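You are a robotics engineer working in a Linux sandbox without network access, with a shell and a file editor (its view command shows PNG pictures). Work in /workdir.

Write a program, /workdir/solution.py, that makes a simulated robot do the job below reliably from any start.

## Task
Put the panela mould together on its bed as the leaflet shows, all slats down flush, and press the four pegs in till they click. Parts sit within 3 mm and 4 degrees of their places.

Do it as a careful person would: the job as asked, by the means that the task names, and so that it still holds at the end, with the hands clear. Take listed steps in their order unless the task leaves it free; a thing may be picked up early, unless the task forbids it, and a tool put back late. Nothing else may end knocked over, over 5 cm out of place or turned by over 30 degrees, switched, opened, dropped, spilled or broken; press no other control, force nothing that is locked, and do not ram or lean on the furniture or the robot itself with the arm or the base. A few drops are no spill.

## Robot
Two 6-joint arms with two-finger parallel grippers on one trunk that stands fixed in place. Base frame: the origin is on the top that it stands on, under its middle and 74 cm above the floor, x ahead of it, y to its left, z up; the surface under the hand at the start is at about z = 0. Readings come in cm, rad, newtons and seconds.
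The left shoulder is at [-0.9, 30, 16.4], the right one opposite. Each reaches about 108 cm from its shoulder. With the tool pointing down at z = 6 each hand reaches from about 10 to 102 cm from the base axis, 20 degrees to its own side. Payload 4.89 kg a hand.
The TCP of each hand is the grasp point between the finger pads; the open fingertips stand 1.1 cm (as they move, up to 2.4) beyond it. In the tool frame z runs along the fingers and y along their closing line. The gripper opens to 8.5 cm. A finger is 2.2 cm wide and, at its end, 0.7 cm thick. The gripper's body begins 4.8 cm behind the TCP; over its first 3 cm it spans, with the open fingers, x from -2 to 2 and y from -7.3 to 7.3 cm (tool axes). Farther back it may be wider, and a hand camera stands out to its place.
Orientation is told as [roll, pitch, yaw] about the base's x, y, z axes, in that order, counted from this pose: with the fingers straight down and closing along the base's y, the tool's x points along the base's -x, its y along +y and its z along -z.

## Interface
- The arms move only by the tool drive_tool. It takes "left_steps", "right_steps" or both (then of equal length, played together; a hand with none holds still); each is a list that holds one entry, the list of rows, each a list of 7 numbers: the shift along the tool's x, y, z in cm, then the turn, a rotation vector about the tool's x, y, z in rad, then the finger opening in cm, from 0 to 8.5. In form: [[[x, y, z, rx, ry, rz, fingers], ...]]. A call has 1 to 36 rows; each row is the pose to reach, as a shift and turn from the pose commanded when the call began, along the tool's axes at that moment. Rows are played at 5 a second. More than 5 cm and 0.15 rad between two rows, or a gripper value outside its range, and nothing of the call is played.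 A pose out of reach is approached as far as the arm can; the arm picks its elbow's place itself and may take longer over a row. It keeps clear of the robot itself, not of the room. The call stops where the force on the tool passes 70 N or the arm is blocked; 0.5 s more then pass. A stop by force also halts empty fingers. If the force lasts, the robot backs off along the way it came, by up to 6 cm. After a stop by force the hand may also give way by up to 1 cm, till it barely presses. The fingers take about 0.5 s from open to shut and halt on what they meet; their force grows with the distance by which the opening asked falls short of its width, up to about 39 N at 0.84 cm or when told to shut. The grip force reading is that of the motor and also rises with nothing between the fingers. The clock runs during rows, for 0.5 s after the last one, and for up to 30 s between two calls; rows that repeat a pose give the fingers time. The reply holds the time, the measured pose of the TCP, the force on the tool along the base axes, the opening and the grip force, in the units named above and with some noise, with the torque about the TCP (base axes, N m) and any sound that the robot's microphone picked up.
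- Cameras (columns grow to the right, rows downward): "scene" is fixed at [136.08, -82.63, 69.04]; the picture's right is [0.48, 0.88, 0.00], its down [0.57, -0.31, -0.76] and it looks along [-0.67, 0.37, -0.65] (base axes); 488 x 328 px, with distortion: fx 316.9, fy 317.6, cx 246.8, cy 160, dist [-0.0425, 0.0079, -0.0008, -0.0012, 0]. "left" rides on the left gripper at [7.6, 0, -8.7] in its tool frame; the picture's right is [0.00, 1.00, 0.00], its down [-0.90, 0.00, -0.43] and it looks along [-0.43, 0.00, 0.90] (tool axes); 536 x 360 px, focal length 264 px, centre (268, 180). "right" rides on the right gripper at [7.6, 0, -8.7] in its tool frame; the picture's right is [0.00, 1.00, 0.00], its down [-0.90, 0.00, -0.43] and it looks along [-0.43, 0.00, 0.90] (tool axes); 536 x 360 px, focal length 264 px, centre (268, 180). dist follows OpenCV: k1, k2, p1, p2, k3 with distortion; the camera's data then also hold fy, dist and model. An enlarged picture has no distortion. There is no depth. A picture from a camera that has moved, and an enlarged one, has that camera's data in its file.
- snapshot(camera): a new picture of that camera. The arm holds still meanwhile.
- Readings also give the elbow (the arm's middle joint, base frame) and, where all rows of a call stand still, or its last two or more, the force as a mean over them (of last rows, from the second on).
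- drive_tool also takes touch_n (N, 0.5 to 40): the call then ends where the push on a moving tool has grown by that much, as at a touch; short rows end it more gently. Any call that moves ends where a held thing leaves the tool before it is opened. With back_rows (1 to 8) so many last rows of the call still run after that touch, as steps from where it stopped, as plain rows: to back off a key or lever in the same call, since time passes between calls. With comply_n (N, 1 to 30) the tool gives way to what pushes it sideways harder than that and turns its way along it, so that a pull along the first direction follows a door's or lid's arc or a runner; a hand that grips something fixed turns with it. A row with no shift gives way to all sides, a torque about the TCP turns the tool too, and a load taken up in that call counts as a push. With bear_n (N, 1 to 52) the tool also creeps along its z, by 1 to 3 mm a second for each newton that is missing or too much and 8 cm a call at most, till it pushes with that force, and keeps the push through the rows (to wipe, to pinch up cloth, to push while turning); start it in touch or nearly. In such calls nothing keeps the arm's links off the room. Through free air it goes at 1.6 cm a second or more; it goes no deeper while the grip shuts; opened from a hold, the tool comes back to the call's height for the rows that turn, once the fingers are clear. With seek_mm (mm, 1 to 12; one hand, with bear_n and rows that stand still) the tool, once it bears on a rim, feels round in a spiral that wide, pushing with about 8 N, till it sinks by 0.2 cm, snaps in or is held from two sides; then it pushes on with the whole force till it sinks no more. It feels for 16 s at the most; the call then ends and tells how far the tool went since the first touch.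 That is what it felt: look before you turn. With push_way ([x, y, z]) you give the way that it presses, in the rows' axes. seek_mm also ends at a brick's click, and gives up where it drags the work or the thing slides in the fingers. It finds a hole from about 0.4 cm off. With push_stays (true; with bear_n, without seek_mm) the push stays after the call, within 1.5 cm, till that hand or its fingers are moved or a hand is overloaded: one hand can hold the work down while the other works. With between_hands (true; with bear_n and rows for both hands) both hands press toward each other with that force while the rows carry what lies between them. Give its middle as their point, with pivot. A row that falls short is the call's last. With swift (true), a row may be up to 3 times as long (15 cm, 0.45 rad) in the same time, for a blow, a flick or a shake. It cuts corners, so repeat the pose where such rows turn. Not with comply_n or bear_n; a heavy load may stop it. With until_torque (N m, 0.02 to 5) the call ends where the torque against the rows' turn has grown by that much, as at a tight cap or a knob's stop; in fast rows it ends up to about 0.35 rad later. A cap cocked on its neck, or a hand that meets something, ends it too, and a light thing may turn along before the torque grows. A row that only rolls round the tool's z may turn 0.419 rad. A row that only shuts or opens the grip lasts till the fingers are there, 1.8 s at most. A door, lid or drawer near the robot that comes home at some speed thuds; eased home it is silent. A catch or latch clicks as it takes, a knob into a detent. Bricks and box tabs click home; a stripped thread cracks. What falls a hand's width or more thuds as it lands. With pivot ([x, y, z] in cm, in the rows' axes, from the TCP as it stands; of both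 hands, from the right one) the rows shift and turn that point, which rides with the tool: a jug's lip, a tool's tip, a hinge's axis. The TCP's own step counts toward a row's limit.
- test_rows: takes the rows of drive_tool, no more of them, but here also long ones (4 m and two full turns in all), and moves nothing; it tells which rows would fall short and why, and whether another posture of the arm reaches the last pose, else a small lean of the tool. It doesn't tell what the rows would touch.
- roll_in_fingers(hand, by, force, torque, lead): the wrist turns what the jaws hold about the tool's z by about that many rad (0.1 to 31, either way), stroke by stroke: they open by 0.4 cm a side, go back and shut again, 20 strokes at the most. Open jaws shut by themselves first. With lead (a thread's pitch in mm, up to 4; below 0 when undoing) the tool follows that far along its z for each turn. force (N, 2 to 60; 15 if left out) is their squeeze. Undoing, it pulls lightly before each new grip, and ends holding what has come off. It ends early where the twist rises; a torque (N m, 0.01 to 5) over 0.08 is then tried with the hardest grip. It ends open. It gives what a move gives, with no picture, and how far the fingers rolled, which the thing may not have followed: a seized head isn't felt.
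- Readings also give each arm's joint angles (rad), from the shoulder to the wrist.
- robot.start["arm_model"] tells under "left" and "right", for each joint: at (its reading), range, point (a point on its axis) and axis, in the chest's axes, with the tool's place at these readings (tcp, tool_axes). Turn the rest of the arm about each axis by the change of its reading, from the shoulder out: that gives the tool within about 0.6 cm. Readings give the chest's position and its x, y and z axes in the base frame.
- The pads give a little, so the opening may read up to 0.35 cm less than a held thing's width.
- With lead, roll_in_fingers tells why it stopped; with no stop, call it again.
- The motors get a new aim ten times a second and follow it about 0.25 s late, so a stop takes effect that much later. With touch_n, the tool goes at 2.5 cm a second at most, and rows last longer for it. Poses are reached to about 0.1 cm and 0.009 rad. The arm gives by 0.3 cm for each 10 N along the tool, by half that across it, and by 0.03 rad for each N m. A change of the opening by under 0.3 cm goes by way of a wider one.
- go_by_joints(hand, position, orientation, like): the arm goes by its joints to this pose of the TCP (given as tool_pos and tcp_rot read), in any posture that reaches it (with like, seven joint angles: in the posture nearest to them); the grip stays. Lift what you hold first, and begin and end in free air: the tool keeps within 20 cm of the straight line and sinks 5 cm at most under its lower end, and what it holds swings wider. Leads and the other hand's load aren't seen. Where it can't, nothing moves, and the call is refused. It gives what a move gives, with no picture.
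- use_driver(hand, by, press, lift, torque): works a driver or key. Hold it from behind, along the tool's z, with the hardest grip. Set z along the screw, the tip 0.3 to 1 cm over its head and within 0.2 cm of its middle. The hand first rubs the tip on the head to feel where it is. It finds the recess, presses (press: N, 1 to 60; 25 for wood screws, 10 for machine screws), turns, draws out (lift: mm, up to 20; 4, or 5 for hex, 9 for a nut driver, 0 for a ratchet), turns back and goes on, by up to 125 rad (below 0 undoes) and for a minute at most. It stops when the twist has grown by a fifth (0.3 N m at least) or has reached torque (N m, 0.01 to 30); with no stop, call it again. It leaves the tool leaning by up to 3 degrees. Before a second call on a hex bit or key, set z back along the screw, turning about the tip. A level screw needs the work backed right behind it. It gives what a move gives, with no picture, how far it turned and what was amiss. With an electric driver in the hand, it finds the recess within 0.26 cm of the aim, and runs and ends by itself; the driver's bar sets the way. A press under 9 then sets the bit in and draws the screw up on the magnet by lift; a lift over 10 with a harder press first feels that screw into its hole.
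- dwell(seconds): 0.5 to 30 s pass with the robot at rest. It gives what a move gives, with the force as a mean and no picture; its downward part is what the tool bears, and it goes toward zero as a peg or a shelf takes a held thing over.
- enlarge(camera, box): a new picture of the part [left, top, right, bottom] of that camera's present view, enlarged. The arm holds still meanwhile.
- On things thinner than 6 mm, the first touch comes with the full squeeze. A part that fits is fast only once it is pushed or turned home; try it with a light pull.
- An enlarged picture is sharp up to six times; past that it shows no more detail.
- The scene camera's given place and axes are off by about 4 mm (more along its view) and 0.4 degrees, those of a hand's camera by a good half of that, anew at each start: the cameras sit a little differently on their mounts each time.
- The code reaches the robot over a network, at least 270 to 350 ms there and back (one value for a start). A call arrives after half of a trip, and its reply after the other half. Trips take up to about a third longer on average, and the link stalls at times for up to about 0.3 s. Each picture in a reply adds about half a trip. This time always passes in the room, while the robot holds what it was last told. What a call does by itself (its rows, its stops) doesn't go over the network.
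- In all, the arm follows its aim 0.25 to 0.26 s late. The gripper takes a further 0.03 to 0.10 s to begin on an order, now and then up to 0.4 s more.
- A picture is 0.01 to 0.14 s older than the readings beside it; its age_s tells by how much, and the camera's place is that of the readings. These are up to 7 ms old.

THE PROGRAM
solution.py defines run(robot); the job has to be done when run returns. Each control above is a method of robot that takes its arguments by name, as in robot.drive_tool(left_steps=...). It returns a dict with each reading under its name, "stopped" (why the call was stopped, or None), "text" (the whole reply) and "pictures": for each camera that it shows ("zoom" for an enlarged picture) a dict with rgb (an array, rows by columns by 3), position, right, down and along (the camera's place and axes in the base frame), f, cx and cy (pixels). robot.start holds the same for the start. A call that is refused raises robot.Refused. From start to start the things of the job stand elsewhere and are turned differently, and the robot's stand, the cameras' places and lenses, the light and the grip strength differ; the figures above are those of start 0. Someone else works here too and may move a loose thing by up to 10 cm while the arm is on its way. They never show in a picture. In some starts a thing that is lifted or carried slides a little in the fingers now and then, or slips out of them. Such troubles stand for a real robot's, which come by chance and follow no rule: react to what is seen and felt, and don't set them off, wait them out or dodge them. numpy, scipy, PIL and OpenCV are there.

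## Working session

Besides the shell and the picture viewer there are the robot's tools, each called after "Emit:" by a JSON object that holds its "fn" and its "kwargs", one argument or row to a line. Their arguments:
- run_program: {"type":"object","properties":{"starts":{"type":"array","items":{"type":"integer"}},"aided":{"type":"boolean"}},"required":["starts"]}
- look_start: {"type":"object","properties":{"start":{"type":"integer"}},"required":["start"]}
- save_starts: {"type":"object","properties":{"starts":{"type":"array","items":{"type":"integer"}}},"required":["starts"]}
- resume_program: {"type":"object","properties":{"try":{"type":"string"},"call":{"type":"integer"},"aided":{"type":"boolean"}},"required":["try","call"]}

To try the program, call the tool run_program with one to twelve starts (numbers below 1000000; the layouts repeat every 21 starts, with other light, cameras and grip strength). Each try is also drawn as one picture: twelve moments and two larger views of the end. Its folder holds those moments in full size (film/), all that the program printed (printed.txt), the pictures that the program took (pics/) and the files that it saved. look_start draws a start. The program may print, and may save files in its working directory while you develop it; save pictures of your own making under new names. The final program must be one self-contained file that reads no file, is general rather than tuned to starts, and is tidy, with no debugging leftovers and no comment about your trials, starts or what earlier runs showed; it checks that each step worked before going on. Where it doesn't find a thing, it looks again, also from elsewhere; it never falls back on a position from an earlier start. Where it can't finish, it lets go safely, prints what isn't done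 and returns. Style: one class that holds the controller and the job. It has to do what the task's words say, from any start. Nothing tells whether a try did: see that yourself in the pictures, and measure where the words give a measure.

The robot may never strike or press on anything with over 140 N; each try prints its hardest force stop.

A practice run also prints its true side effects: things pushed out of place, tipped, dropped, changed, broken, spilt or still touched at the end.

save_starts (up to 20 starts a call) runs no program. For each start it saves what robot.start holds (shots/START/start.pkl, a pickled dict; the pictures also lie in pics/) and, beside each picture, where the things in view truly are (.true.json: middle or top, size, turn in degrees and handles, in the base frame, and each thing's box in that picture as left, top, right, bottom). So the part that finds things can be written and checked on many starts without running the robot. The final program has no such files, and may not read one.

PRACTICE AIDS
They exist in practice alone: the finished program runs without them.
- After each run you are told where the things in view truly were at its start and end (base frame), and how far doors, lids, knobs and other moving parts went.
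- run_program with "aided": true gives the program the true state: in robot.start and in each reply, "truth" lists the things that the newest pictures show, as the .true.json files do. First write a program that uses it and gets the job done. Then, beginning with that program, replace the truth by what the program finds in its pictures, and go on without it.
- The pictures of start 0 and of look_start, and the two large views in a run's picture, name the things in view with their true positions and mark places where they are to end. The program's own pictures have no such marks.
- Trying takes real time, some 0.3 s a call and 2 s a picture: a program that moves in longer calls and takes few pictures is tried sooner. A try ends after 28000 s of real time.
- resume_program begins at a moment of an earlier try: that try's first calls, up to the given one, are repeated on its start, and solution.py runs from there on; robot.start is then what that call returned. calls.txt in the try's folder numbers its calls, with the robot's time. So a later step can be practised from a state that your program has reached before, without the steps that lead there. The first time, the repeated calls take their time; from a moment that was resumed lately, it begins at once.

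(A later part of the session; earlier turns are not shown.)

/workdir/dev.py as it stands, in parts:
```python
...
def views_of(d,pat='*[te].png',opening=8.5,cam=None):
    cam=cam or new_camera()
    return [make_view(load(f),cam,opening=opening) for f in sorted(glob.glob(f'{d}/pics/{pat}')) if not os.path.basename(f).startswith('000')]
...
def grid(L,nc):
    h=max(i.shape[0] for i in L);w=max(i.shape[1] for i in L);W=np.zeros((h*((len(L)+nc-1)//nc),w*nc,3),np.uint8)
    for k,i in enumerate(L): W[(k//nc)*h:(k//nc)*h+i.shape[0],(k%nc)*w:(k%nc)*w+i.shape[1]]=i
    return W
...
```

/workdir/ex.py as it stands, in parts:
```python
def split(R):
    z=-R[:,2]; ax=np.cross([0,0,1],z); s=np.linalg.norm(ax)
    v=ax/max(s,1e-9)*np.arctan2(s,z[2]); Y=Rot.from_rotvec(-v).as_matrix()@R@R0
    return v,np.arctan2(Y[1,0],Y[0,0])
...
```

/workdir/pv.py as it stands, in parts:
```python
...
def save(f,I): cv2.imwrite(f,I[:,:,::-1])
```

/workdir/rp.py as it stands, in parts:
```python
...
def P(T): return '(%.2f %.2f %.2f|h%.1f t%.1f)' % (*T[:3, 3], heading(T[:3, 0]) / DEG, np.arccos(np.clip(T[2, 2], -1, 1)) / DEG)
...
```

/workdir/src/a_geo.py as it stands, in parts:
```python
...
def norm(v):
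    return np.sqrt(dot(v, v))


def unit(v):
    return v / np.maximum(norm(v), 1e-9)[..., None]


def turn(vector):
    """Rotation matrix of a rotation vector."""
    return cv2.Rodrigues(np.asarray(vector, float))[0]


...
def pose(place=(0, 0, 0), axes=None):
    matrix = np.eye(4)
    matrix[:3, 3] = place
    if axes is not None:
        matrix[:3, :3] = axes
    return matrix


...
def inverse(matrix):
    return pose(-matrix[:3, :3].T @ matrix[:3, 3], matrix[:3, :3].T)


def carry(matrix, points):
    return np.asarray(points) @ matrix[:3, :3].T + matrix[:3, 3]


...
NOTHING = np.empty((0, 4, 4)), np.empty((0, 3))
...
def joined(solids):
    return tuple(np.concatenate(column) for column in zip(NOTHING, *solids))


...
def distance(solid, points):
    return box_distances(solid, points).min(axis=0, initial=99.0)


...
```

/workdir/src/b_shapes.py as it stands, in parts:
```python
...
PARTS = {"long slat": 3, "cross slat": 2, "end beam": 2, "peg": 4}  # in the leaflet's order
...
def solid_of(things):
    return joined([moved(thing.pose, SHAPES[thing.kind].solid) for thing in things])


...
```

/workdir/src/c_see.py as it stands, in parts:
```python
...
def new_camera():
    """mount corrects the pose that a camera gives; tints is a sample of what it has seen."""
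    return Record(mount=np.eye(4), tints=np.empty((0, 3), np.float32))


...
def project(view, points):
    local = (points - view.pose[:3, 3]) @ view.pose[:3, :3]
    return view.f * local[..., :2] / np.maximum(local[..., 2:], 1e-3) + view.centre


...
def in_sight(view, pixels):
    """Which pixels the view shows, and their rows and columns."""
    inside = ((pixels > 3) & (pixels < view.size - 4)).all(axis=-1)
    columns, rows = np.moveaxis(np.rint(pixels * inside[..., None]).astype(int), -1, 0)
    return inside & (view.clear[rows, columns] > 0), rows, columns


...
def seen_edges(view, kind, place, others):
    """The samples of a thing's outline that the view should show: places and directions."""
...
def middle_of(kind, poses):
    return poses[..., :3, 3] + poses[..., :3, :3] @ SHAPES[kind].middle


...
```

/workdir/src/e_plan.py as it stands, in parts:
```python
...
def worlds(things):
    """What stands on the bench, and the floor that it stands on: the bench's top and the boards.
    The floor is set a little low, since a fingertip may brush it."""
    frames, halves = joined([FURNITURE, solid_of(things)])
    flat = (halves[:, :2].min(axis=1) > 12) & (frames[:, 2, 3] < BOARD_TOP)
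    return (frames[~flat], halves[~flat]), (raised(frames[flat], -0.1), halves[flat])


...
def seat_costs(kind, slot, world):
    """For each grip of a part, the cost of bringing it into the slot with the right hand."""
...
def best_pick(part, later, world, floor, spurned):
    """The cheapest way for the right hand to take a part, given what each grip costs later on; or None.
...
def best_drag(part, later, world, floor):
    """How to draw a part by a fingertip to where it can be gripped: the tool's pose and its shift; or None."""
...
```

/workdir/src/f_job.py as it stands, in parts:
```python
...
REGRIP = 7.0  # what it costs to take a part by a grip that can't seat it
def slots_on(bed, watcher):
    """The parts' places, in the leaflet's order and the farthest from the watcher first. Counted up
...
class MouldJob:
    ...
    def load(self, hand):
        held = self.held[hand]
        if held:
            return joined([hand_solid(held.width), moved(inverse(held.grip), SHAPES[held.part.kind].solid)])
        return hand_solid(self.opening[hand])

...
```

```bash
cd /workdir && sed -n 330,630p src/f_job.py; cat dbg.py; cat sm.sh lg.sh mk.sh
```

```text
        for kinds, anyhow in ((PARTS, False), ([part.kind], True)):
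            seen = [thing for thing in self.take_in(views, kinds, anyhow)
                    if thing.kind == part.kind and thing.score > (FAINT + PLAIN) / 2]
            if seen:
                return min(seen, key=lambda thing: norm(thing.pose[:3, 3] - points.mean(axis=0)))
        self.things, self.lost_at = self.besides(part), points.mean(axis=0)
        raise Trouble(f"the {part.kind} is not where it was")

    def measure_held(self, hand):
        """See how a part sits in the fingers now."""
        held = self.held[hand]
        views = self.glance(held.part.kind, held.part.pose)
        others = solid_of(self.besides(held.part))
        place, score = fit_in_fingers(held.part.kind, self.tool(hand), held.grip, views, others)
        if score > FAINT:
            held.part.pose, held.grip = place, inverse(place) @ self.tool(hand)
        return score > FAINT

    # ------------------------------------------------------------ handling parts

    def way_to_pick(self, part, later):
        return best_pick(part, later, *self.world("right", part), self.spurned)

    def failures(self, part):
        """How often the fingers have missed a part where it is now."""
        return sum(distance(solid_of([part]), tool[None, :3, 3])[0] < 3 for tool in self.spurned)

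    def pick(self, part, later):
        """Take up a part, or the one like it that is seen in its place."""
        part = self.inspect(part)
        way = self.way_to_pick(part, later)
        if (not way or self.failures(part) > 1) and self.drag(part, later):
            part = self.inspect(part)
            way = self.way_to_pick(part, later)
        if not way:
            self.spurned.append(part.pose)
            raise Trouble(f"the fingers can't get at the {part.kind}")
        self.opening["right"] = way.opening
        self.go("right", drawn_back(way.tool, HOVER))
        views = [self.close_up("right", samples_of(part.kind, part.pose), 3)]
        if agreement(part.kind, part.pose, views, solid_of(self.besides(part))) < FAINT and not self.failures(part):
            self.spurned.append(part.pose)
            raise Trouble(f"the {part.kind} seems to have moved")
        self.grasp("right", part, way)
        self.spurned = []
        self.slide("right", drawn_back(self.tool("right"), HOVER))

    def touch(self, tool):
        """Bring the shut fingertips down on what is at this pose of the tool. Tells whether they met it."""
        self.slide("right", raised(self.tool("right"), 1))
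        self.set_fingers("right", 0)
        self.go("right", raised(tool, 3))
        return not (self.slide("right", raised(tool, 1), touch_n=3)
                    and self.slide("right", raised(tool, -0.7), 0.4, touch_n=2.5))

    def drag(self, part, later):
        """Draw a part out into the open with a fingertip on top of it. Tells whether that was done."""
        drag = best_drag(part, later, *self.world("right", part))
        if not drag:
            return False
        if met := self.touch(drag.tool):
            self.slide("right", shifted(self.tool("right"), drag.shift), 0.5, bear_n=4)
            part.pose, self.spurned = shifted(part.pose, 0.8 * drag.shift), []
        self.slide("right", raised(self.tool("right"), HOVER))
        return met

    def set_down(self, hand):
        """Lay what a hand holds on a free patch of a board."""
        held = self.held[hand]
        boards = [board for board in map(self.fixture, ("board", "rack")) if board]
        for tool in places_to_rest(hand, held, boards, self.world(hand))[:40:8]:
            try:
                self.go(hand, raised(tool, HOVER))
            except Trouble:
                if not self.held[hand]:
                    raise
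            else:
                self.slide(hand, tool, 1.0, touch_n=4)
                self.let_go(hand)
                return
        raise Trouble(f"there is no place to lay down the {held.part.kind}")

    def regrip(self, later):
        """Let the left hand hold the slat by its end and turn it upright, and take it again from above."""
        part, bed = self.in_hand("right"), self.fixture("bed")
        board = (self.fixture("board") or bed).pose[:3, 3]
        spots = np.array([board + share * (bed.pose[:3, 3] - board) for share in (0.3, 0, 0.6, 1)])
        ways = handovers(self.held["right"], spots, joined(worlds(self.besides(part))))
        if not ways:
            raise Trouble(f"there is no way to hand over the {part.kind}")
        way = ways[0]
        self.go("right", way.offer)
        self.measure_held("right")
        way.opening = self.opening["left"] = way.width + 3
        self.go("left", drawn_back(part.pose @ way.grip, 6))
        self.measure_held("right")
        way.tool = part.pose @ way.grip
        self.grasp("left", part, way)
        self.let_go("right", 8)
        self.go("left", way.upright)
        self.take_from_left(later)
        self.opening["left"] = WIDEST
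        self.go("left", self.watch())

    def take_from_left(self, later):
        part = self.in_hand("left")
        for look in range(2):
            self.measure_held("left")
            way = self.way_to_pick(part, later)
            if not way:
                raise Trouble(f"the fingers can't get at the {part.kind} in the left hand")
            self.opening["right"] = way.opening = way.width + 2.5
            self.go("right", drawn_back(way.tool, HOVER))
        self.grasp("right", part, way)
        self.let_go("left", 7)

    def seat_for(self, slot):
        """Which way round the held part best goes into the slot: its pose there, or None."""
        held = self.held["right"]
        places = raised(slot.pose, slot.release) @ spins_of(slot.kind)
        tools = places @ held.grip
        costs = put_costs("right", tools, held.width, (0, 2, slot.hover - slot.release), joined(self.world("right")))
        costs += 0.3 * np.array([abs(stance("right", tool)[5] - stance("right", self.tool("right"))[5]) for tool in tools])
        if slot.kind == "peg":
            eye, tips = (self.tool("left") @ CAMERA)[:3, 3], carry(raised(slot.pose, slot.hover), [-2 * Z, -5 * Z])
            costs += [2 * hidden(moved(raised(tool, slot.hover - slot.release), self.load("right")), tips + 1.2 * unit(
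                eye - tips), eye, -0.3).mean() - 1.5 * abs(tool[:3, 1] @ unit(eye - tips[0])) for tool in tools]
        fit_for_it = np.isfinite(costs.min()) and held.grip[2, 2] < -0.3 and abs(held.width - 2 * SHAPES[slot.kind].half[1]) < 0.01
        return places[costs.argmin()] if fit_for_it else None

    def insert(self, slot):
        """Bring the held part over its slot, see how it sits in the fingers, lower it in and let go."""
        held, bed = self.held["right"], self.fixture("bed")
        for attempt in range(5):
            place = self.seat_for(slot)
            if place is None:
                raise Trouble(f"the {slot.kind} can't be seated as it is held")
            self.go("right", raised(place @ held.grip, slot.hover - slot.release + 1))
            expected, slot_was = held.part.pose, slot.pose
            self.follow(bed, self.glance("bed", bed.pose))
            if not self.measure_held("right"):
                raise Trouble(f"the {slot.kind} is not seen in the fingers")
            if misfit(slot.kind, expected, held.part.pose) > 0.5 or slot.pose is not slot_was:
                continue
            goal = place @ held.grip
            for rise in (slot.entry + 0.6, slot.entry + 0.5):
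                self.slide("right", raised(goal, rise - slot.release), 1.0, touch_n=8)
            self.slide("right", raised(goal, -0.1), 1.0, touch_n=8)
            rise = (self.tool("right") - goal)[2, 3] + slot.release
            if rise < slot.entry - 0.7 or rise < slot.entry + 0.2 and attempt > 1:
                self.let_go("right")
                self.things = self.besides(held.part)
                return
            self.slide("right", raised(goal, slot.hover - slot.release))
        raise Trouble(f"the {slot.kind} did not go in")

    def look_into(self, slot, views):
        """See whether a part stands in the slot, and whether it is down on its seat."""
        kind, half = slot.kind, SHAPES[slot.kind].half
        self.things, slot.part = self.besides(slot.part), None
        starts = [raised(slot.pose, rise) for rise in ((0, 1, 2, 3) if kind == "peg" else (0, 1, 1.8, 3.6))]
        if kind != "peg":
            starts += [raised(slot.pose, rise) @ pose(axes=turn(way * rise / half[0] * Y))
                       for rise, way in product((0.7, 1.8), (1, -1))]
        place, score = best_fit(kind, starts, views, solid_of(self.things))
        off = (inverse(slot.pose) @ place)[:3]
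        if score > FAINT and norm(off[:2, 3]) < 0.4 and off[2, 3] < slot.entry - 0.5 and off[2, 2] > 0.98:
            slot.part = Record(kind=kind, pose=raised(slot.pose, off[2, 3]) if kind == "peg" else place, score=score)
            self.things.append(slot.part)
        down = slot.part is not None and misfit(kind, slot.pose, slot.part.pose) < SEATED
        slot.done = down and (slot.done or kind != "peg")
        if down:
            slot.part.pose = slot.pose
        return down

    def press_home(self, slot):
        """Press a peg in till it clicks, or a slat down where it stands highest."""
        for force in (25, 45):
            spot = max((top_of(slot.part, share) for share in (0, -0.5, 0.5)), key=lambda top: top[2])
            seat = slot.pose[2, 3] + (HEAD_HALF if slot.kind == "peg" else SLAT_HEIGHT / 2)
            cost, tool = best_touch(spot, (seat - spot[2]) * Z, [0], joined(self.world("right", slot.part)))
            if not np.isfinite(cost):
                raise Trouble(f"the fingers can't get at the {slot.kind} to press it")
            self.touch(tool)
            self.drive("right", [self.tool("right")] * 8, bear_n=force)
            clicked = "snap" in self.readings["text"] or "click" in self.readings["text"]
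            felt_down = abs(self.tool("right")[2, 3] - fingertip(0) - seat) < SEATED
            self.slide("right", raised(tool, HOVER))
            if slot.kind == "peg" and felt_down and (clicked or force > 25):
                slot.part.pose, slot.done = slot.pose, True
            else:
                self.look_into(slot, self.glance(slot.kind, raised(slot.pose, 1)))
            if slot.done or not slot.part:
                break
        if not slot.done:
            slot.part, self.lost_at = None, None if slot.part else slot.pose[:3, 3]
            raise Trouble(f"the {slot.kind} did not go home")

    def fill(self, slot):
        """One try at getting a part into a slot. One that has fallen onto the bed is taken first."""
        later = seat_costs(slot.kind, slot, joined(self.world("right", *self.loose(slot.kind))))
        costs, bed = [], solid_of([self.fixture("bed")])
        for part in self.loose(slot.kind):
            way = self.way_to_pick(part, np.minimum(later, REGRIP))
            on_bed = part.pose[2, 3] > BED_TOP and overlaps(part.kind, raised(part.pose, -3), bed, 0.5)
            costs.append((way.cost if way else 20) + 3 * self.failures(part) - 20 * on_bed)
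        self.pick(self.loose(slot.kind)[np.argmin(costs)], np.minimum(later, REGRIP))
        if self.seat_for(slot) is None:
            if slot.kind == "peg":
                return self.set_down("right")
            self.regrip(later)
        self.insert(slot)
        self.look_into(slot, self.glance(slot.kind, raised(slot.pose, 1)))
        if not slot.part:
            self.lost_at = slot.pose[:3, 3]
            raise Trouble(f"the {slot.kind} is not seen in its place")

    def check_mould(self, slots):
        """Look at the mould from all sides, and see how these slots are filled."""
        bed = self.fixture("bed")
        points = bed.pose[:3, 3] + (CORNERS * (14, 10, 3) + (0, 0, 6)) @ bed.pose[:3, :3].T
        views = self.look_round(points, 3, (30,), 1) + [self.close_up(name, points, 1) for name in ("left", "scene")]
        self.follow(bed, views)
        for slot in slots:
            strays = [part for part in self.loose(slot.kind) if norm((part.pose - slot.pose)[:2, 3]) < 0.5]
            self.things = self.besides(*strays)
            self.look_into(slot, views)

    def recover(self, slot):
        """After trouble: empty the hands, and see where things have got to."""
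        if self.held["left"] and not self.held["right"]:
            with suppress(Trouble):
                self.take_from_left(np.zeros(len(grips_of(self.in_hand("left").kind).costs)))
        for hand in HANDS:
            if self.held[hand]:
                self.set_down(hand)
        if norm((self.tool("left") - self.watch())[:3, 3]) > 1:
            self.opening["left"] = WIDEST
            self.go("left", self.watch())
        if self.lost_at is not None and norm((self.lost_at - self.fixture("bed").pose[:3, 3])[:2]) < 20:
            self.check_mould([one for one in self.slots if one.part or one is slot])
        if self.lost_at is not None and not slot.part:
            self.look_for_lost()
        self.lost_at = None

    def assemble(self):
        """Work through the slots in their order till a look at the finished mould finds them all done."""
        troubled = None
        for _ in range(STEPS):
            slot = next((slot for slot in self.slots if not slot.done), None)
            try:
                if troubled:
                    self.recover(troubled)
                    troubled = None
                elif not slot:
                    self.check_mould(self.slots)
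                    if all(slot.done for slot in self.slots):
                        return
                elif slot.part:
                    self.press_home(slot)
                elif self.loose(slot.kind):
                    self.fill(slot)
                elif not self.search(slot.kind):
                    print(f"No {slot.kind} is to be seen on the bench.")
                    break
            except Trouble as trouble:
                print(f"Trying again: {trouble}.")
                troubled = troubled or slot
        raise Trouble("the mould could not be finished")

    def withdraw(self):
        """Put down what is still held, and lift the hands clear."""
        for hand in HANDS:
            with suppress(Trouble):
                if self.held[hand]:
                    self.set_down(hand)
            with suppress(Trouble):
                if self.held[hand]:
                    self.slide(hand, raised(self.tool(hand), -self.tool(hand)[2, 3]), 1.0, touch_n=4)
                    self.let_go(hand)
                self.slide(hand, raised(self.tool(hand), max(25 - self.tool(hand)[2, 3], 0)))

    def run(self):
        try:
            self.survey()
            self.assemble()
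            print("The mould is together, with all slats flush and the four pegs pressed home.")
        except Trouble as trouble:
            left = [slot.kind for slot in self.slots if not slot.done] if self.slots else list(PARTS)
            print(f"Stopping: {trouble}. Not in place: {', '.join(left)}.")
        finally:
            self.withdraw()


def run(robot):
    MouldJob(robot).run()


# ================================================================ development only
import time as _time, pickle as _pickle, traceback as _tb
np.set_printoptions(precision=2, suppress=True, linewidth=200)
_S = Record(job=None, n=0, t0=_time.process_time(), pics=0, dumps=0, log=open('log.txt', 'w'))
def _say(*a):
    j = _S.job
    print('[%d|%.0f|%.0f]' % (_S.n, j.readings['time_s'], _time.process_time() - _S.t0), *a, file=_S.log, flush=True)
def _p(T): return '(%.2f %.2f %.2f|h%.1f t%.1f)' % (*T[:3, 3], heading(T[:3, 0]) / DEG, np.arccos(np.clip(T[2, 2], -1, 1)) / DEG)
def _things(ts): return ' '.join('%s%s%.2f' % (t.kind[:4], _p(t.pose), t.score) for t in ts)
def _dump(tag, views, **k):
    _S.dumps += 1
    d = dict(k, tag=tag, views=[dict(n=getattr(v, 'n', 0), name=v.name, pose=v.pose, given=v.given, blocked=v.blocked, opening=v.opening) for v in views],
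             things=[dict(vars(t)) for t in _S.job.things], tints={n: c.tints[::7] for n, c in _S.job.cameras.items()} if tag == 'take_in' and _S.dumps < 12 else None)
    with open('dump.pkl', 'ab') as f: _pickle.dump(d, f)
    return '#%d' % _S.dumps
def _wrapm(name, after=None, before=None):
    f = getattr(MouldJob, name)
    def g(self, *a, **k):
        _S.job = self
        b = before(self, *a, **k) if before else None
        try: r = f(self, *a, **k)
        except Trouble as e:
            if not getattr(e, 'told', 0) and not (name == 'go' and _S.sweep): _say('  !!', name, e, getattr(_S, 'shut', '') if name == 'grasp' else '')
            e.told = 1
            raise
        if after: after(self, r, b, *a, **k)
        return r
    setattr(MouldJob, name, g)
def _wrapf(name, after):
    f = globals()[name]
    def g(*a, **k):
        r = f(*a, **k); after(r, *a, **k); return r
    globals()[name] = g
def _call(self, r, b, control, **k):
    _S.n += 1
    if self.readings['time_s'] > 2000: raise KeyError('too long')
    heard = [l for l in r['text'].split('\n') if 'heard' in l]
    if r['stopped'] or heard:
        h = 'left' if 'left_steps' in k else 'right'
        _say('   stop' if r['stopped'] else '   ', (r['stopped'] or '')[:70], heard, _p(self.tool(h)), r[h + '_ft_force'], r[h + '_gripper_width'])
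_wrapm('call', _call)
def _view(self, r, b, name, picture): r.n, r.name, r.opening = _S.n, name, self.width(name) if name in HANDS else None
_wrapm('view', _view)
_wrapm('take_in', lambda s, r, b, views, kinds=PARTS, anyhow=False: _say(' take_in', _dump('take_in', views, before=b), len(views), 'anyhow' * anyhow, _things(r), [len(s.loose(k)) for k in PARTS]),
       lambda s, *a, **k: [dict(vars(t)) for t in s.things])
_wrapm('survey', lambda s, r, b: _say('survey', _things(t for t in s.things if t.kind in FIXTURES), *[(n, change_between(np.eye(4), c.mount) / (1, 1, 1, DEG, DEG, DEG)) for n, c in s.cameras.items()]))
_wrapm('fill', None, lambda s, slot: _say('FILL', slot.kind, _p(slot.pose)))
_wrapm('grasp', lambda s, r, b, hand, part, way: _say(' grasped', hand, 'w', s.width(hand), 'err', (s.tool(hand) - way.tool)[:3, 3], s.readings[hand + '_ft_force']),
       lambda s, hand, part, way: _say(' grasp', hand, _p(way.tool), 'w%.1f o%.1f' % (way.width, way.opening), 'cost%.1f' % way.cost, 'grip', _p(way.grip)))
_wrapm('let_go', None, lambda s, hand, by=0: _say(' let_go', hand, _p(s.held[hand].part.pose)))
_wrapm('press_home', None, lambda s, slot: _say(' PRESS', _p(slot.part.pose)))
_wrapm('follow', lambda s, r, b, t, views: t.pose is not b and _say('  !! MOVED', _dump('follow', views), t.kind, _p(b), _p(t.pose)), lambda s, t, views: t.pose)
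_wrapf('best_drag', lambda r, part, *a: _say('  DRAG', _p(part.pose), r and (r.cost, _p(r.tool), r.shift)))
_wrapm('set_fingers', lambda s, r, b, hand, o: o == 0 and setattr(_S, 'shut', s.width(hand)))
for _n in ('set_down', 'regrip', 'recover', 'search', 'look_for_lost', 'check_mould'): _wrapm(_n, None, lambda s, *a, _n=_n, **k: _say(_n.upper()))
for _n in ('go', 'inspect', 'pick', 'insert', 'take_from_left'): _wrapm(_n)
_wrapf('fit_in_fingers', lambda r, kind, tool, grip, views, others: _say('  in hand', _dump('held', views, kind=kind, place=r[0], tool=tool, grip=grip), [v.name[0] for v in views], 'score %.2f' % r[1], 'slid', tool[:3, :3].T @ (r[0] - tool @ inverse(grip))[:3, 3], turn_of(inverse(tool) @ r[0] @ grip) / DEG))
_wrapf('best_fit', lambda r, *a, **k: setattr(_S, 'fit', r))
_wrapm('look_into', lambda s, r, b, slot, views: _say(' look_into', _dump('into', views, kind=slot.kind, place=_S.fit[0], slot=slot.pose), slot.kind[:4], r, ''.join(v.name[0] for v in views), 'score %.2f misfit %.2f' % (_S.fit[1], misfit(slot.kind, slot.pose, _S.fit[0])), slot.pose[:3, :3].T @ (_S.fit[0] - slot.pose)[:3, 3], turn_of(inverse(slot.pose) @ _S.fit[0]) / DEG))
_S.sweep = 0
_wrapm('sweep', lambda *a: setattr(_S, 'sweep', 0), lambda *a: setattr(_S, 'sweep', 1))
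_run = run
def run(robot):
    try: _run(robot)
    except Exception:
        _say('EXC', _tb.format_exc()); print(_tb.format_exc()[-300:])
    _say('END')
#!/bin/bash
# unusual events only
for r in "$@"; do echo "== $r $(tail -1 runs/$r/log.txt)"; grep -a "!!\|DRAG\|REGRIP\|SET_DOWN\|SEARCH\|LOST\|EXC" runs/$r/log.txt | awk '{k=$0; sub(/^[^ ]* */,"",k); if(k!=p) print; p=k}' | cut -c1-150 | head -${N:-14}
awk '/CHECK_MOULD/{s=""} /look_into/{s=s" "$4":"$8"/"$10} END{print "  final:",s}' runs/$r/log.txt; done
#!/bin/bash
# lg.sh run [from-call to-call] : compact log
awk -F'[][|]' -v a=${2:-0} -v b=${3:-99999} '$2>=a && $2<=b' runs/$1/log.txt | grep -v "RECOVER\| grasped\|FILL" | sed 's/the force on the tool changed by as much as was as[ked;]*/touch/; s/ (right hand)//; s/\[\] //' | cut -c1-${4:-210}
#!/bin/bash
cat src/[a-f]_*.py > solution.py; [ "$1" = final ] || cat dbg.py $1 >> solution.py; python -m py_compile solution.py; python -m pyflakes solution.py 2>/dev/null | head
```

```bash
cd /workdir && cat rp.py && cat q2.py q3.py && ls runs && ./lg.sh 016_start2 455 500 200
```

```text
"""replay helpers: dumps(run), state(run,k), views(run,d)"""
from dev import *
import pickle
exec(compile(open('/workdir/src/f_job.py').read(),'f_job','exec'))
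def dumps(run):
    f=open(f'/workdir/runs/{run}/dump.pkl','rb');L=[None]
    while True:
        try: L.append(pickle.load(f))
        except EOFError: return L
def picfile(run,n,name):
    if n==0: return f'/workdir/runs/{run}/pics/000_{name}.png'
    C=[int(l.split()[0]) for l in open(f'/workdir/runs/{run}/calls.txt') if 'enlarge' in l or 'snapshot' in l]
    F=sorted((f for f in glob.glob(f'/workdir/runs/{run}/pics/*.png') if not os.path.basename(f).startswith('000')),key=lambda f:int(os.path.basename(f).split('_')[0]))
    return F[C.index(n)+len(F)-len(C)]
def things_of(d,key='things'): return [Record(**t) for t in d[key]]
def views(run,d,D=None):
    D=D or dumps(run); T=[x['tints'] for x in D[1:] if x['tints']][-1]; cams={}
    for n in T: cams[n]=new_camera(); cams[n].tints=np.tile(T[n],(8,1))
    V=[]
    for v in d['views']:
        w=make_view(load(picfile(run,v['n'],v['name'])),cams[v['name']],v['opening']); w.pose=v['pose']; w.blocked=v['blocked']; w.name=v['name']; V.append(w)
    return V
def P(T): return '(%.2f %.2f %.2f|h%.1f t%.1f)' % (*T[:3, 3], heading(T[:3, 0]) / DEG, np.arccos(np.clip(T[2, 2], -1, 1)) / DEG)
def show(run,ks,out,k=1,nc=4):
    D=dumps(run);L=[]
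    for i in ks:
        T=things_of(D[i]); L+=[draw(v,T,k) for v in views(run,D[i],D)]
    save(out,grid(L,nc))
if __name__=='__main__': show(sys.argv[1],map(int,sys.argv[2:]),'v/a.png')
from rp import *
def desc(part,w):
    if not w: return 'NONE'
    G=inverse(part.pose)@w.tool; tilt=np.arccos(min(1,abs((part.pose@w.grip)[2,1]*0+abs(G[:3,1]@w.grip[:3,1]))))/DEG if part.kind!='peg' else 0
    return 'c%.1f w%.1f o%.1f tool%s tilt%.0f grip%s'%(w.cost,w.width,w.opening,P(w.tool),tilt,P(w.grip))
def diag(run,k,kind,i=0):
    D=dumps(run);T=things_of(D[k]); part=[t for t in T if t.kind==kind and getattr(t,'fresh',0)][i]
    world,floor=worlds([t for t in T if t is not part]); bed=[t for t in T if t.kind=='bed'][0]
    slot=[s for s in slots_on(bed.pose,np.array([30,30,0])) if s.kind==kind][-1]
    later=seat_costs(kind,slot,joined(worlds([t for t in T if t.kind!=kind]))); t0=time.time()
    w=best_pick(part,np.minimum(later,7),world,floor,[]); print(run,P(part.pose),desc(part,w),'%.1fs'%(time.time()-t0))
    if w: print('   gaps',[clearance('right',w.tool[None],hand_solid(o),x).round(2) for o in (w.width,w.opening) for x in (world,floor)])
if __name__=='__main__':
    diag('014_start3',44,'peg'); diag('014_start2',10,'long slat'); diag('014_start4',17,'cross slat'); diag('014_start4',22,'cross slat')
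from q2 import *
def dg(run,k,kind,i=0):
    D=dumps(run);T=things_of(D[k]); part=[t for t in T if t.kind==kind and getattr(t,'fresh',0)][i]
    world,floor=worlds([t for t in T if t is not part]); bed=[t for t in T if t.kind=='bed'][0]
    slot=[s for s in slots_on(bed.pose,np.array([30,30,0])) if s.kind==kind][-1]
    later=seat_costs(kind,slot,joined(worlds([t for t in T if t.kind!=kind]))); t0=time.time()
    w=best_drag(part,np.minimum(later,7),world,floor); print(run,P(part.pose),w and (w.cost,P(w.tool),w.shift),'%.1fs'%(time.time()-t0))
dg('014_start3',44,'peg'); dg('014_start2',10,'long slat'); dg('014_start4',17,'cross slat'); dg('014_start4',22,'cross slat')
003_start3
004_start5
005_start11
005_start4
006_start11
007_start0
007_start3
007_start8
008_start0
008_start1
008_start10
008_start11
008_start2
008_start3
008_start4
008_start5
008_start6
008_start7
008_start8
008_start9
009_start12
009_start13
009_start14
009_start15
009_start16
009_start17
009_start18
009_start19
009_start20
010_start14
011_start1
011_start15
012_start1
012_start15
014_start0
014_start2
014_start3
014_start4
015_start4
016_start2
016_start3
016_start4
016_start5
[457|942|246]    stop stopped in row 5: the force on the tool changed by as muc (76.92 -41.84 13.59|h-179.9 t179.8) [0.2, 0.4, 0.0] 0.0
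[458|945|246]      ['heard: snap'] (76.96 -41.92 11.09|h-179.9 t179.7) [-2.8, 0.3, 21.5] 0.0
[468|966|250]  take_in #45 4  peg(82.74 -47.18 2.07|h2.6 t83.1)0.69 [0, 0, 0, 1]
[468|966|258]   DRAG (82.74 -47.18 2.07|h2.6 t83.1) (np.float64(16.19500001316887), '(81.93 -47.13 5.29|h133.2 t160.0)', array([0.78, 2.9 , 0.  ]))
[473|987|258]    stop stopped in row 5: the force on the tool changed by as muc (81.91 -47.09 5.37|h133.1 t160.1) [0.0, -0.3, 0.5] 0.0
[484|1009|265]  take_in #46 4  peg(81.91 -46.31 2.30|h40.7 t70.6)0.71 [0, 0, 0, 1]
[484|1009|266]   !! pick the fingers can't get at the peg 
[493|1034|269]  take_in #47 4  peg(81.90 -46.28 2.25|h13.3 t70.6)0.69 [0, 0, 0, 1]
[493|1034|274]   DRAG (81.90 -46.28 2.25|h13.3 t70.6) None
[493|1034|274]   !! pick the fingers can't get at the peg 
```

```bash
cd /workdir && python rp.py 016_start2 45 47
```

```text
(no output)
```

View /workdir/v/a.png

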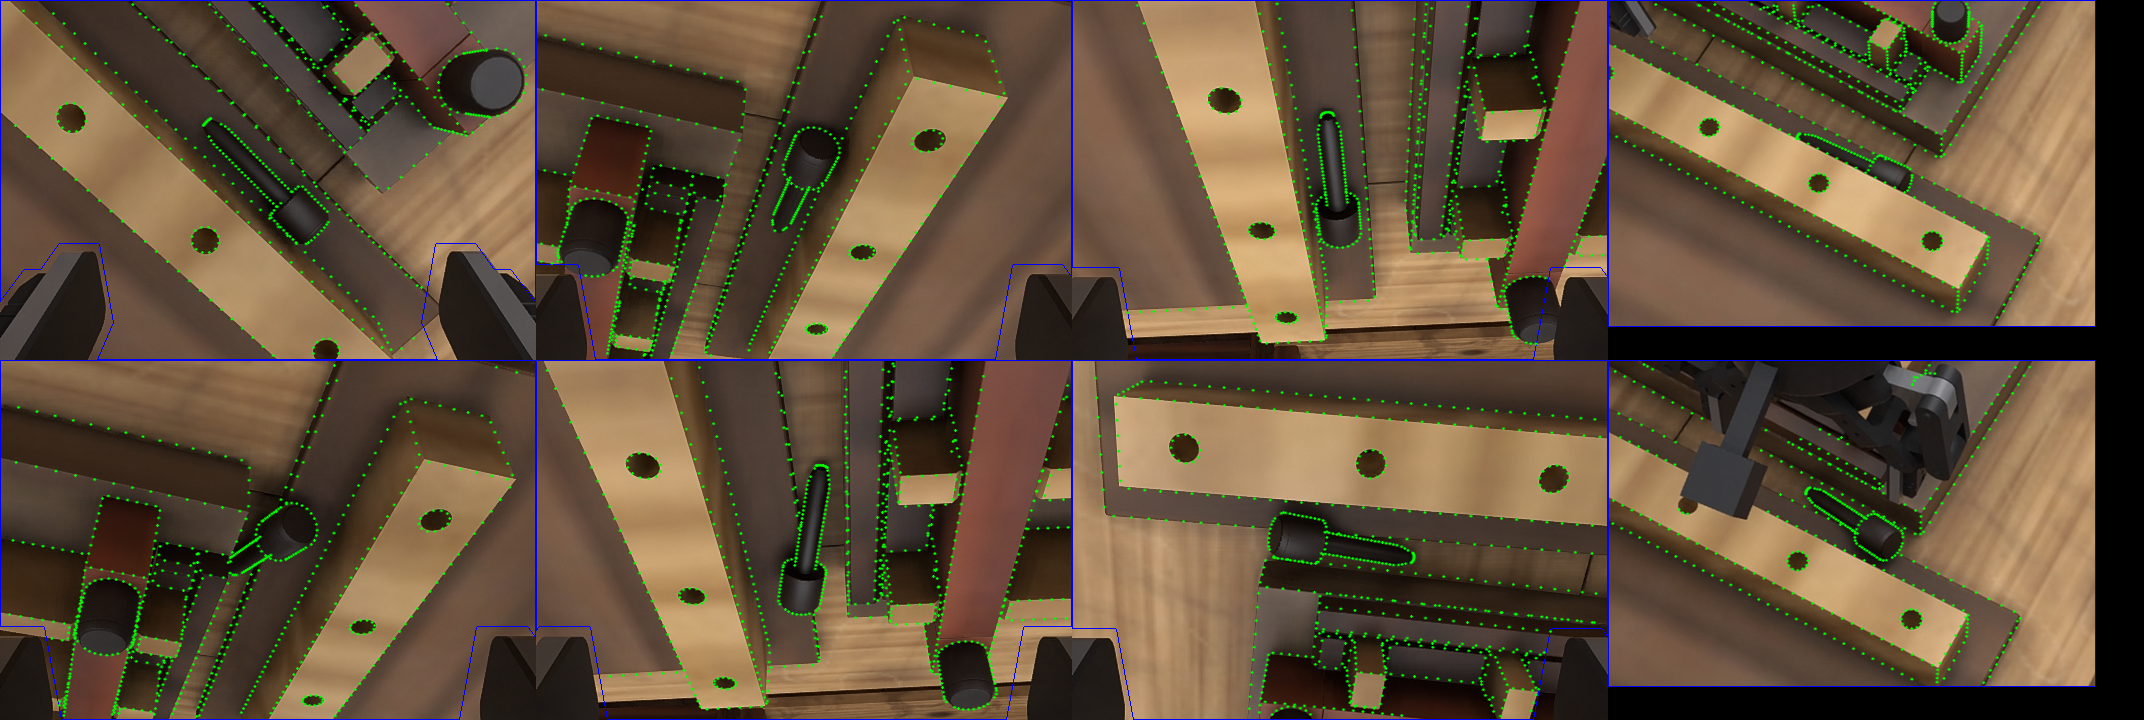

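```bash
cd /workdir && cat dev.py gt.py plan.py | head -120; cat t12.py t13.py | head -60
```

```text
import json,glob,os,time,sys
for _f in sorted(glob.glob('/workdir/src/[a-e]_*.py')): exec(compile(open(_f).read(),_f,'exec'))
np.set_printoptions(precision=3,suppress=True,linewidth=160)
from pv import load,save,ortho
def pic(v): return dict(position=v.pose[:3,3],right=v.pose[:3,0],down=v.pose[:3,1],along=v.pose[:3,2],f=v.f,cx=v.centre[0]+.5,cy=v.centre[1]+.5,rgb=v.rgb)
def views_of(d,pat='*[te].png',opening=8.5,cam=None):
    cam=cam or new_camera()
    return [make_view(load(f),cam,opening=opening) for f in sorted(glob.glob(f'{d}/pics/{pat}')) if not os.path.basename(f).startswith('000')]
NAMES={'panela mould bed':'bed','long slat board':'rack','cross slat board':'board','mould leaflet':'leaflet','locking peg':'peg'}
def truth(s): 
    T=json.load(open(f'/workdir/data/{s}/truth.json'))
    for t in T: t['kind']=NAMES.get(t['name'],t['name'])
    return [t for t in T if 'yaw' in t]
def fixture(t):
    c=np.array(t['centre'])*(1,1,0); y=t['yaw']*DEG
    if t['kind']=='bed': return pose(c,turn(y*Z))
    if t['kind']=='leaflet': return pose(c,turn(y*Z))@pose((0,-9.65,0))
    return pose(c,turn((y-np.pi/2)*Z))
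def draw(v,things,k=2,col=(0,255,0)):
    I=cv2.resize(v.rgb,None,fx=k,fy=k,interpolation=cv2.INTER_CUBIC)
    c,_=cv2.findContours(cv2.resize(v.clear,None,fx=k,fy=k),0,1); cv2.drawContours(I,c,-1,(0,0,255))
    for t in things:
        s=seen_edges(v,t.kind,t.pose,solid_of(o for o in things if o is not t))
        for p in project(v,carry(t.pose,s[:,0])):
            cv2.circle(I,tuple(np.rint(((p+.5)*k-.5)*16).astype(int)),12,getattr(t,'col',col),-1,cv2.LINE_AA,4)
    return I
def grid(L,nc):
    h=max(i.shape[0] for i in L);w=max(i.shape[1] for i in L);W=np.zeros((h*((len(L)+nc-1)//nc),w*nc,3),np.uint8)
    for k,i in enumerate(L): W[(k//nc)*h:(k//nc)*h+i.shape[0],(k%nc)*w:(k%nc)*w+i.shape[1]]=i
    return W
def reachable(hand,tools): return within_range(arm_at(hand,tools)[0])
from dims import *
import pickle
def rough(t,V):
    k=t['kind'];c=np.array(t['centre']);y=t['yaw']*DEG;ti=t['tilt']*DEG
    if k in FIXTURES: return fixture(t)
    C=[]
    for az in np.arange(0,360,10 if k=='peg' else 90)*DEG if ti>0 else [0]:
        R=turn(y*Z)@turn(ti*np.array([np.cos(az),np.sin(az),0])) if k!='peg' else turn(ti*np.array([np.cos(az),np.sin(az),0]))
        P=pose(c,R)@pose((0,0,2.5 if k=='peg' else 0)); sc=0;n=1
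        for v in V:
            s=seen_edges(v,k,P,joined([]))
            if len(s)>3: w=match_edges(v,P,s,.3)[3]; sc+=w.sum(); n+=len(w)
        C.append((sc/n,P))
    return max(C,key=lambda c:c[0])[1]
def setup(s):
    S=views_of(f'data/{s}','*right.png');Zs=views_of(f'data/{s}','*zoom.png');T=truth(s)
    th=[Record(kind=t['kind'],pose=rough(t,S),t=t) for t in T]
    return S,Zs,th
if __name__=='__main__':
    G={};it=[];E=[]
    for s in range(21):
        S,Zs,th=setup(s)
        for t in th: t.true=t.pose.copy()
        bed=[t for t in th if t.kind=='bed']
        m=calibrate(bed,Zs+S,np.eye(4))
        for t in th:
            if t.kind!='bed': t.pose=fit(t.kind,t.pose,S,solid_of(o for o in th if o is not t),(.5,.3,.1))
        e=np.array([t.pose[:3,3]-t.true[:3,3] for t in th if t.kind in PARTS and t.t['tilt']==0])
        print(s,m[:3,3],turn_of(m)/DEG,'bed',bed[0].pose[:2,3]-bed[0].true[:2,3],'parts',np.median(e,0),np.abs(e).max(0))
        G[s]=(m,[(t.kind,t.pose,t.true) for t in th])
        if s<6: it+=[(t,S,solid_of(o for o in th if o is not t)) for t in th if t.kind=='rack']
    offsets(it,.4,(1,0,0))
    pickle.dump(G,open('gt.pkl','wb'))
from dev import *
import pickle
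G=pickle.load(open('gt.pkl','rb'))
COL={'bed':(120,120,120),'rack':(200,180,130),'board':(90,90,90),'leaflet':(255,255,255),'long slat':(255,230,60),'cross slat':(255,80,80),'end beam':(255,120,255),'peg':(0,255,255)}
def plan(things,k=4,label=''):
    I=np.zeros((int(85*k),int(140*k),3),np.uint8)
    def px(P): 
        a=(P[...,0]-P[...,1])/2**.5;b=(P[...,0]+P[...,1])/2**.5
        return np.stack([a*k,(45-b)*k],-1)
    cv2.rectangle(I,(0,int(5*k)),(int(129*k),int(85*k)),(40,30,20),-1)
    c=px(np.array([6,-42.]))
    for r in (92,100): cv2.circle(I,tuple(c.astype(int)),r*k,(0,90,0))
    c=px(np.array([6,42.]))
    for r in (92,): cv2.circle(I,tuple(c.astype(int)),r*k,(0,0,160))
    for kind,p in sorted(things,key=lambda t:t[0] in PARTS):
        for f,h in zip(*moved(p,SHAPES[kind].solid)):
            H=cv2.convexHull((px(carry(f,CORNERS*h))*16).astype(np.int32))
            if kind in PARTS: cv2.fillConvexPoly(I,H,COL[kind],cv2.LINE_AA,4)
            else: cv2.polylines(I,[H],True,COL[kind],1,cv2.LINE_AA,4)
        if kind in PARTS:
            t=np.arccos(np.clip(p[2,2],-1,1))/DEG
            if t>3: cv2.putText(I,'%d'%t,tuple((px(p[:3,3])+(5,-4)).astype(int)),0,.4,(0,255,0))
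    cv2.putText(I,label,(5,15),0,.5,(255,255,255))
    return I
if __name__=='__main__':
    L=[plan([(k,p) for k,p,t in G[s][1]],4,str(s)) for s in range(21)]
    save('v/plan0.png',grid(L[:12],3)); save('v/plan1.png',grid(L[12:],3))
from t11 import *
def linkgaps(tools,w):
    j,links=arm_at('right',tools); out=[]
    for (a,b),r in zip(links,LINK_RADII):
        c=np.linspace(a,b,20,axis=1).reshape(-1,3); out.append(distance(w,c).reshape(-1,20).min(axis=1)-r)
    return j,np.array(out).T
for s,i in((2,0),(9,1)):
    T=layout(s); part=[t for t in T if t.kind=='long slat'][i]; leaf=solid_of([t for t in T if t.kind=='leaflet'])
    ax=part.pose[:3,0]*np.sign(part.pose[1,0]); ax[2]=0; n=np.cross(Z,ax)
    for x in(-13,-6,0,6,13):
      print(s,'x',x)
      for pitch in(-30,-15,0,15,30):
        row=[]
        for tilt in(0,14,28,42,56,70):
            z=turn(-tilt*DEG*ax)@turn(pitch*DEG*n)@-Z
            tool=pose(part.pose[:3,3]+x*ax+(0,0,.2)-2.3*z,turn_onto(-Z,z)@DOWN); j,g=linkgaps(tool[None],leaf)
            row.append('%5.1f/%d'%(g.min(),g.argmin()) if j[0,2]>.15 else '   --  ')
        if any('/' in r for r in row): print('    p',pitch,' '.join(row))
from t11 import *
L=[]
for s in (2,3,5,6,9,11,16,20):
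    T=layout(s); rack=[t for t in T if t.kind=='rack'][0]; bed=[t for t in T if t.kind=='bed'][0]
    cam=new_camera(); cam.mount=G[s][0]; V=views_of(f'data/{s}',cam=cam)+views_of(f'data/{s}','*zoom.png',cam=cam)
    F=[t for t in T if t.kind in FIXTURES]
    for p in T:
        if p.kind=='peg' and p.pose[2,2]<.6:
            w,fl=worlds(F); b=best_pick(p,np.zeros(len(grips_of('peg').costs)),w,fl,[])
            if b and b.width<5: continue
            m=middle_of('peg',p.pose)
            print(s,'head',carry(inverse(rack.pose),p.pose[:3,3]),'tip',carry(inverse(rack.pose)@p.pose,(0,0,-6)),'bed gap',distance(solid_of([bed]),carry(p.pose,[(0,0,0),(0,0,-5.5)])),b and b.width)
            vs=sorted([v for v in V if in_sight(v,project(v,m[None]))[0][0]],key=lambda v:-(unit(v.pose[:3,3]-m)[2]**6*v.f/norm(v.pose[:3,3]-m)))[:2]
            for v in vs:
                c=project(v,m); r=6.5*v.f/norm(v.pose[:3,3]-m); k=140/r
                I=cv2.warpAffine(v.rgb,np.array([[k,0,140-k*c[0]],[0,k,140-k*c[1]]]),(280,280),flags=cv2.INTER_CUBIC)
                I=(255*(I/255.)**.6).astype(np.uint8)
                for q in project(v,carry(p.pose,seen_edges(v,'peg',p.pose,NOTHING)[:,0])): cv2.circle(I,tuple(np.rint((q-c)*k+140).astype(int)),1,(0,255,0))
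                cv2.putText(I,str(s),(3,18),0,.6,(255,0,0),2); L.append(I)
save('v/m.png',grid(L,6))
```

```bash
cd /workdir && head -20 t11.py; cat > q5.py <<'EOF'
from rp import *
G=pickle.load(open('gt.pkl','rb'))
def layout(s): return [Record(kind=k,pose=p.copy(),score=1) for k,p,t in G[s][1]]
def desc(w): return 'NONE' if not w else 'c%.1f w%.1f o%.1f tool%s'%(w.cost,w.width,w.opening,P(w.tool))
def state(s,kind):
    T=layout(s); bed=[t for t in T if t.kind=='bed'][0]; slots=slots_on(bed.pose,np.array([30,30,0]))
    order=list(PARTS); done=order[:order.index(kind)]
    T=[t for t in T if t.kind not in done]+[Record(kind=x.kind,pose=x.pose) for x in slots if x.kind in done]
    return T,[x for x in slots if x.kind==kind]
if __name__=='__main__':
  for kind in sys.argv[1].split(','):
    kind={'p':'peg','l':'long slat','c':'cross slat','e':'end beam'}[kind]
    for s in map(int,sys.argv[2:]) if sys.argv[2:] else range(21):
        T,slots=state(s,kind)
        later=np.minimum(seat_costs(kind,slots[-1],joined(worlds([t for t in T if t.kind!=kind]))),REGRIP)
        seated=[Record(kind='peg',pose=x.pose) for x in slots] if kind=='peg' else []
        for part in [t for t in T if t.kind==kind]:
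            if kind=='peg' and part.pose[2,2]>.9: continue
            W=worlds([t for t in T+seated if t is not part and (kind!='peg' or t.kind!='peg' or t in seated)]) if 0 else worlds([t for t in T if t.kind!=kind]+seated)
            w=best_pick(part,later,*W,[])
            if not w or w.cost>6.5:
                d=None if w else best_drag(part,later,*W)
                print(s,kind,P(part.pose),desc(w),'' if w else 'drag '+str(d and (round(d.cost,1),d.shift)),flush=True)
EOF
time python q5.py p
```

```text
from dev import *
import pickle
G=pickle.load(open('gt.pkl','rb'))
def layout(s):
    T=[Record(kind=k,pose=(t if abs(t[2,2])>.9999 else p).copy(),score=1) for k,p,t in G[s][1]]
    for t in T:
        if t.kind=='peg' and t.pose[2,2]<0 and s in(0,9,12): t.pose=t.pose@pose((0,0,-5),turn(np.pi*X))
    return T
def slots_of(bed):
    L=[('long slat',pose((0,y,4.9))) for y in LONG_AT]+[(k,pose((x,0,4.9),turn(np.pi/2*Z))) for k,xs in(('cross slat',CROSS_AT),('end beam',BEAM_AT)) for x in xs]
    return [Record(kind=k,pose=bed.pose@p,release=0,hover=4.8) for k,p in L]+[Record(kind='peg',pose=bed.pose@pose((x,y,7.7)),release=2.5,hover=6.3) for x,y in product(BEAM_AT,HOLE_AT)]
if __name__=='__main__':
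  t0=time.time();print({k:len(grips_of(k).costs) for k in PARTS},time.time()-t0)
  for s in map(int,sys.argv[1:]):
    T=layout(s); bed=[t for t in T if t.kind=='bed'][0]; loose=[t for t in T if t.kind in PARTS]; out=[]; t0=time.time()
    for slot in slots_of(bed):
        P=[]
        later=seat_costs(slot.kind,slot,joined(worlds(T)))
        for part in [t for t in loose if t.kind==slot.kind]:
            world,floor=worlds([t for t in T if t is not part])
0 peg (101.97 -53.13 2.01|h-31.1 t87.5) c8.8 w2.0 o3.2 tool(101.47 -52.91 4.02|h-122.5 t165.0) 
2 peg (82.76 -47.17 2.05|h-39.8 t85.1) c12.8 w7.0 o8.2 tool(80.51 -48.60 3.22|h133.6 t168.6) 
3 peg (85.49 -55.35 2.20|h-41.6 t83.2) c12.9 w7.0 o7.7 tool(87.74 -53.90 3.32|h129.2 t167.9) 
4 peg (91.28 -58.61 2.15|h-58.2 t84.8) c7.2 w2.0 o4.0 tool(91.05 -58.51 4.22|h-162.6 t173.1) 
4 peg (67.88 -59.74 1.96|h-38.5 t82.6) c9.0 w2.0 o3.2 tool(67.51 -59.88 3.80|h-137.1 t171.3) 
5 peg (74.68 -54.14 2.04|h-31.5 t82.9) c12.6 w7.0 o8.2 tool(76.34 -52.05 3.22|h143.8 t168.0) 
6 peg (74.91 -65.21 2.20|h-38.8 t79.4) c14.0 w1.0 o1.7 tool(73.01 -67.45 3.78|h45.0 t169.1) 
9 peg (75.84 -49.05 0.99|h-35.0 t85.2) NONE drag None
10 peg (84.53 -56.92 2.17|h-18.7 t83.6) c13.1 w2.0 o2.7 tool(84.64 -58.13 4.27|h-115.1 t163.9) 
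11 peg (76.12 -51.80 1.16|h-118.8 t97.4) c9.4 w1.0 o2.2 tool(78.29 -51.41 3.66|h-174.2 t171.4) 
11 peg (74.34 -57.31 2.03|h-32.2 t79.3) NONE drag (np.float64(7.1), array([0.575, 2.944, 0.   ]))
12 peg (73.61 -67.90 1.11|h-74.3 t102.8) c7.5 w2.0 o3.2 tool(73.63 -67.80 3.12|h37.7 t172.6) 
12 peg (100.52 -50.10 2.23|h-30.1 t84.9) c7.7 w2.0 o4.0 tool(100.02 -50.48 4.22|h56.8 t163.9) 
12 peg (78.94 -47.29 1.11|h-58.1 t83.6) c9.4 w1.0 o1.7 tool(81.49 -46.32 3.02|h-158.7 t173.6) 
16 peg (75.66 -49.84 1.13|h-115.2 t97.7) c12.6 w1.0 o1.7 tool(79.71 -48.70 3.83|h-168.3 t171.0) 
17 peg (69.76 -62.54 1.14|h-7.5 t97.9) c9.1 w2.0 o2.7 tool(69.41 -62.56 3.06|h-99.7 t164.3) 
19 peg (96.36 -45.50 1.15|h36.7 t83.8) c12.2 w7.0 o8.2 tool(94.58 -43.55 2.34|h42.5 t172.1) 
20 peg (76.19 -63.17 2.17|h-44.4 t82.0) c11.6 w7.0 o8.5 tool(74.07 -64.83 3.26|h124.7 t164.2) 
20 peg (93.09 -74.23 1.03|h-104.5 t95.3) c12.7 w7.0 o8.2 tool(90.83 -74.84 2.88|h106.7 t154.9) 
real	0m55.523s
user	0m47.698s
sys	0m1.023s
```

```bash
cd /workdir && python - <<'EOF'
import re
s=open('q5.py').read()
s=s.replace("def layout(s): return [Record(kind=k,pose=p.copy(),score=1) for k,p,t in G[s][1]]","""def layout(s):
    T=[Record(kind=k,pose=(t if abs(t[2,2])>.9999 else p).copy(),score=1) for k,p,t in G[s][1]]
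    for t in T:
        if t.kind=='peg' and t.pose[2,2]<0 and s in(0,9,12): t.pose=t.pose@pose((0,0,-5),turn(np.pi*X))
    return T""")
open('q5.py','w').write(s)
EOF
cat > q6.py <<'EOF'
from q5 import *
L=[]
for s,xy in ((2,(82.8,-47.2)),(3,(85.5,-55.3)),(5,(74.7,-54.1)),(6,(74.9,-65.2)),(9,(75.8,-49)),(10,(84.5,-56.9)),(11,(76.1,-51.8)),(11,(74.3,-57.3)),(16,(75.7,-49.8)),(19,(96.4,-45.5)),(20,(76.2,-63.2)),(20,(93.1,-74.2))):
    T=layout(s); rack=[t for t in T if t.kind=='rack'][0]; bed=[t for t in T if t.kind=='bed'][0]
    cam=new_camera(); cam.mount=G[s][0]; V=views_of(f'data/{s}',cam=cam)+views_of(f'data/{s}','*zoom.png',cam=cam)
    p=min([t for t in T if t.kind=='peg'],key=lambda t:norm(t.pose[:2,3]-xy))
    m=middle_of('peg',p.pose)
    print(s,'head',carry(inverse(rack.pose),p.pose[:3,3]),'tip',carry(inverse(rack.pose)@p.pose,(0,0,-6)),'bed gap',distance(solid_of([bed]),carry(p.pose,[(0,0,0),(0,0,-5.5)])))
    vs=sorted([v for v in V if in_sight(v,project(v,m[None]))[0][0]],key=lambda v:-(unit(v.pose[:3,3]-m)[2]**6*v.f/norm(v.pose[:3,3]-m)))[:1]
    for v in vs:
        c=project(v,m); r=10*v.f/norm(v.pose[:3,3]-m); k=170/r
        I=cv2.warpAffine(v.rgb,np.array([[k,0,170-k*c[0]],[0,k,170-k*c[1]]]),(340,340),flags=cv2.INTER_CUBIC)
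        I=(255*(I/255.)**.6).astype(np.uint8)
        for q in project(v,carry(p.pose,seen_edges(v,'peg',p.pose,NOTHING)[:,0])): cv2.circle(I,tuple(np.rint((q-c)*k+170).astype(int)),1,(0,255,0))
        cv2.putText(I,str(s),(3,18),0,.6,(255,0,0),2); L.append(I)
save('v/m.png',grid(L,4))
EOF
python q6.py
```

```text
2 head [ 6.145 11.575  2.05 ] tip [ 0.167 11.628  1.54 ] bed gap [3.303 3.446]
3 head [2.402 5.362 2.202] tip [8.359 5.4   1.489] bed gap [15.995 16.72 ]
5 head [-4.5   12.359  2.041] tip [ 1.402 13.147  1.299] bed gap [3.599 2.971]
6 head [-11.148   4.744   2.205] tip [-17.017   5.326   1.101] bed gap [11.469 11.086]
9 head [-0.079 15.134  0.99 ] tip [-6.025 14.513  0.488] bed gap [0.852 1.422]
10 head [1.715 4.39  2.165] tip [7.256 6.592 1.492] bed gap [11.39   9.196]
11 head [-2.981 14.743  1.163] tip [ 1.567 10.906  1.933] bed gap [2.892 6.553]
11 head [-8.178 12.197  2.031] tip [-2.29  12.5    0.918] bed gap [5.255 5.166]
16 head [-0.763 14.702  1.131] tip [ 4.286 11.562  1.935] bed gap [1.285 4.162]
19 head [16.54   3.218  1.146] tip [16.755  9.179  0.496] bed gap [17.743 14.058]
20 head [-9.814  4.911  2.174] tip [-15.621   6.173   1.34 ] bed gap [11.166 11.102]
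20 head [ -5.685 -14.868   1.026] tip [-10.819 -11.813   1.579] bed gap [30.789 28.154]
```

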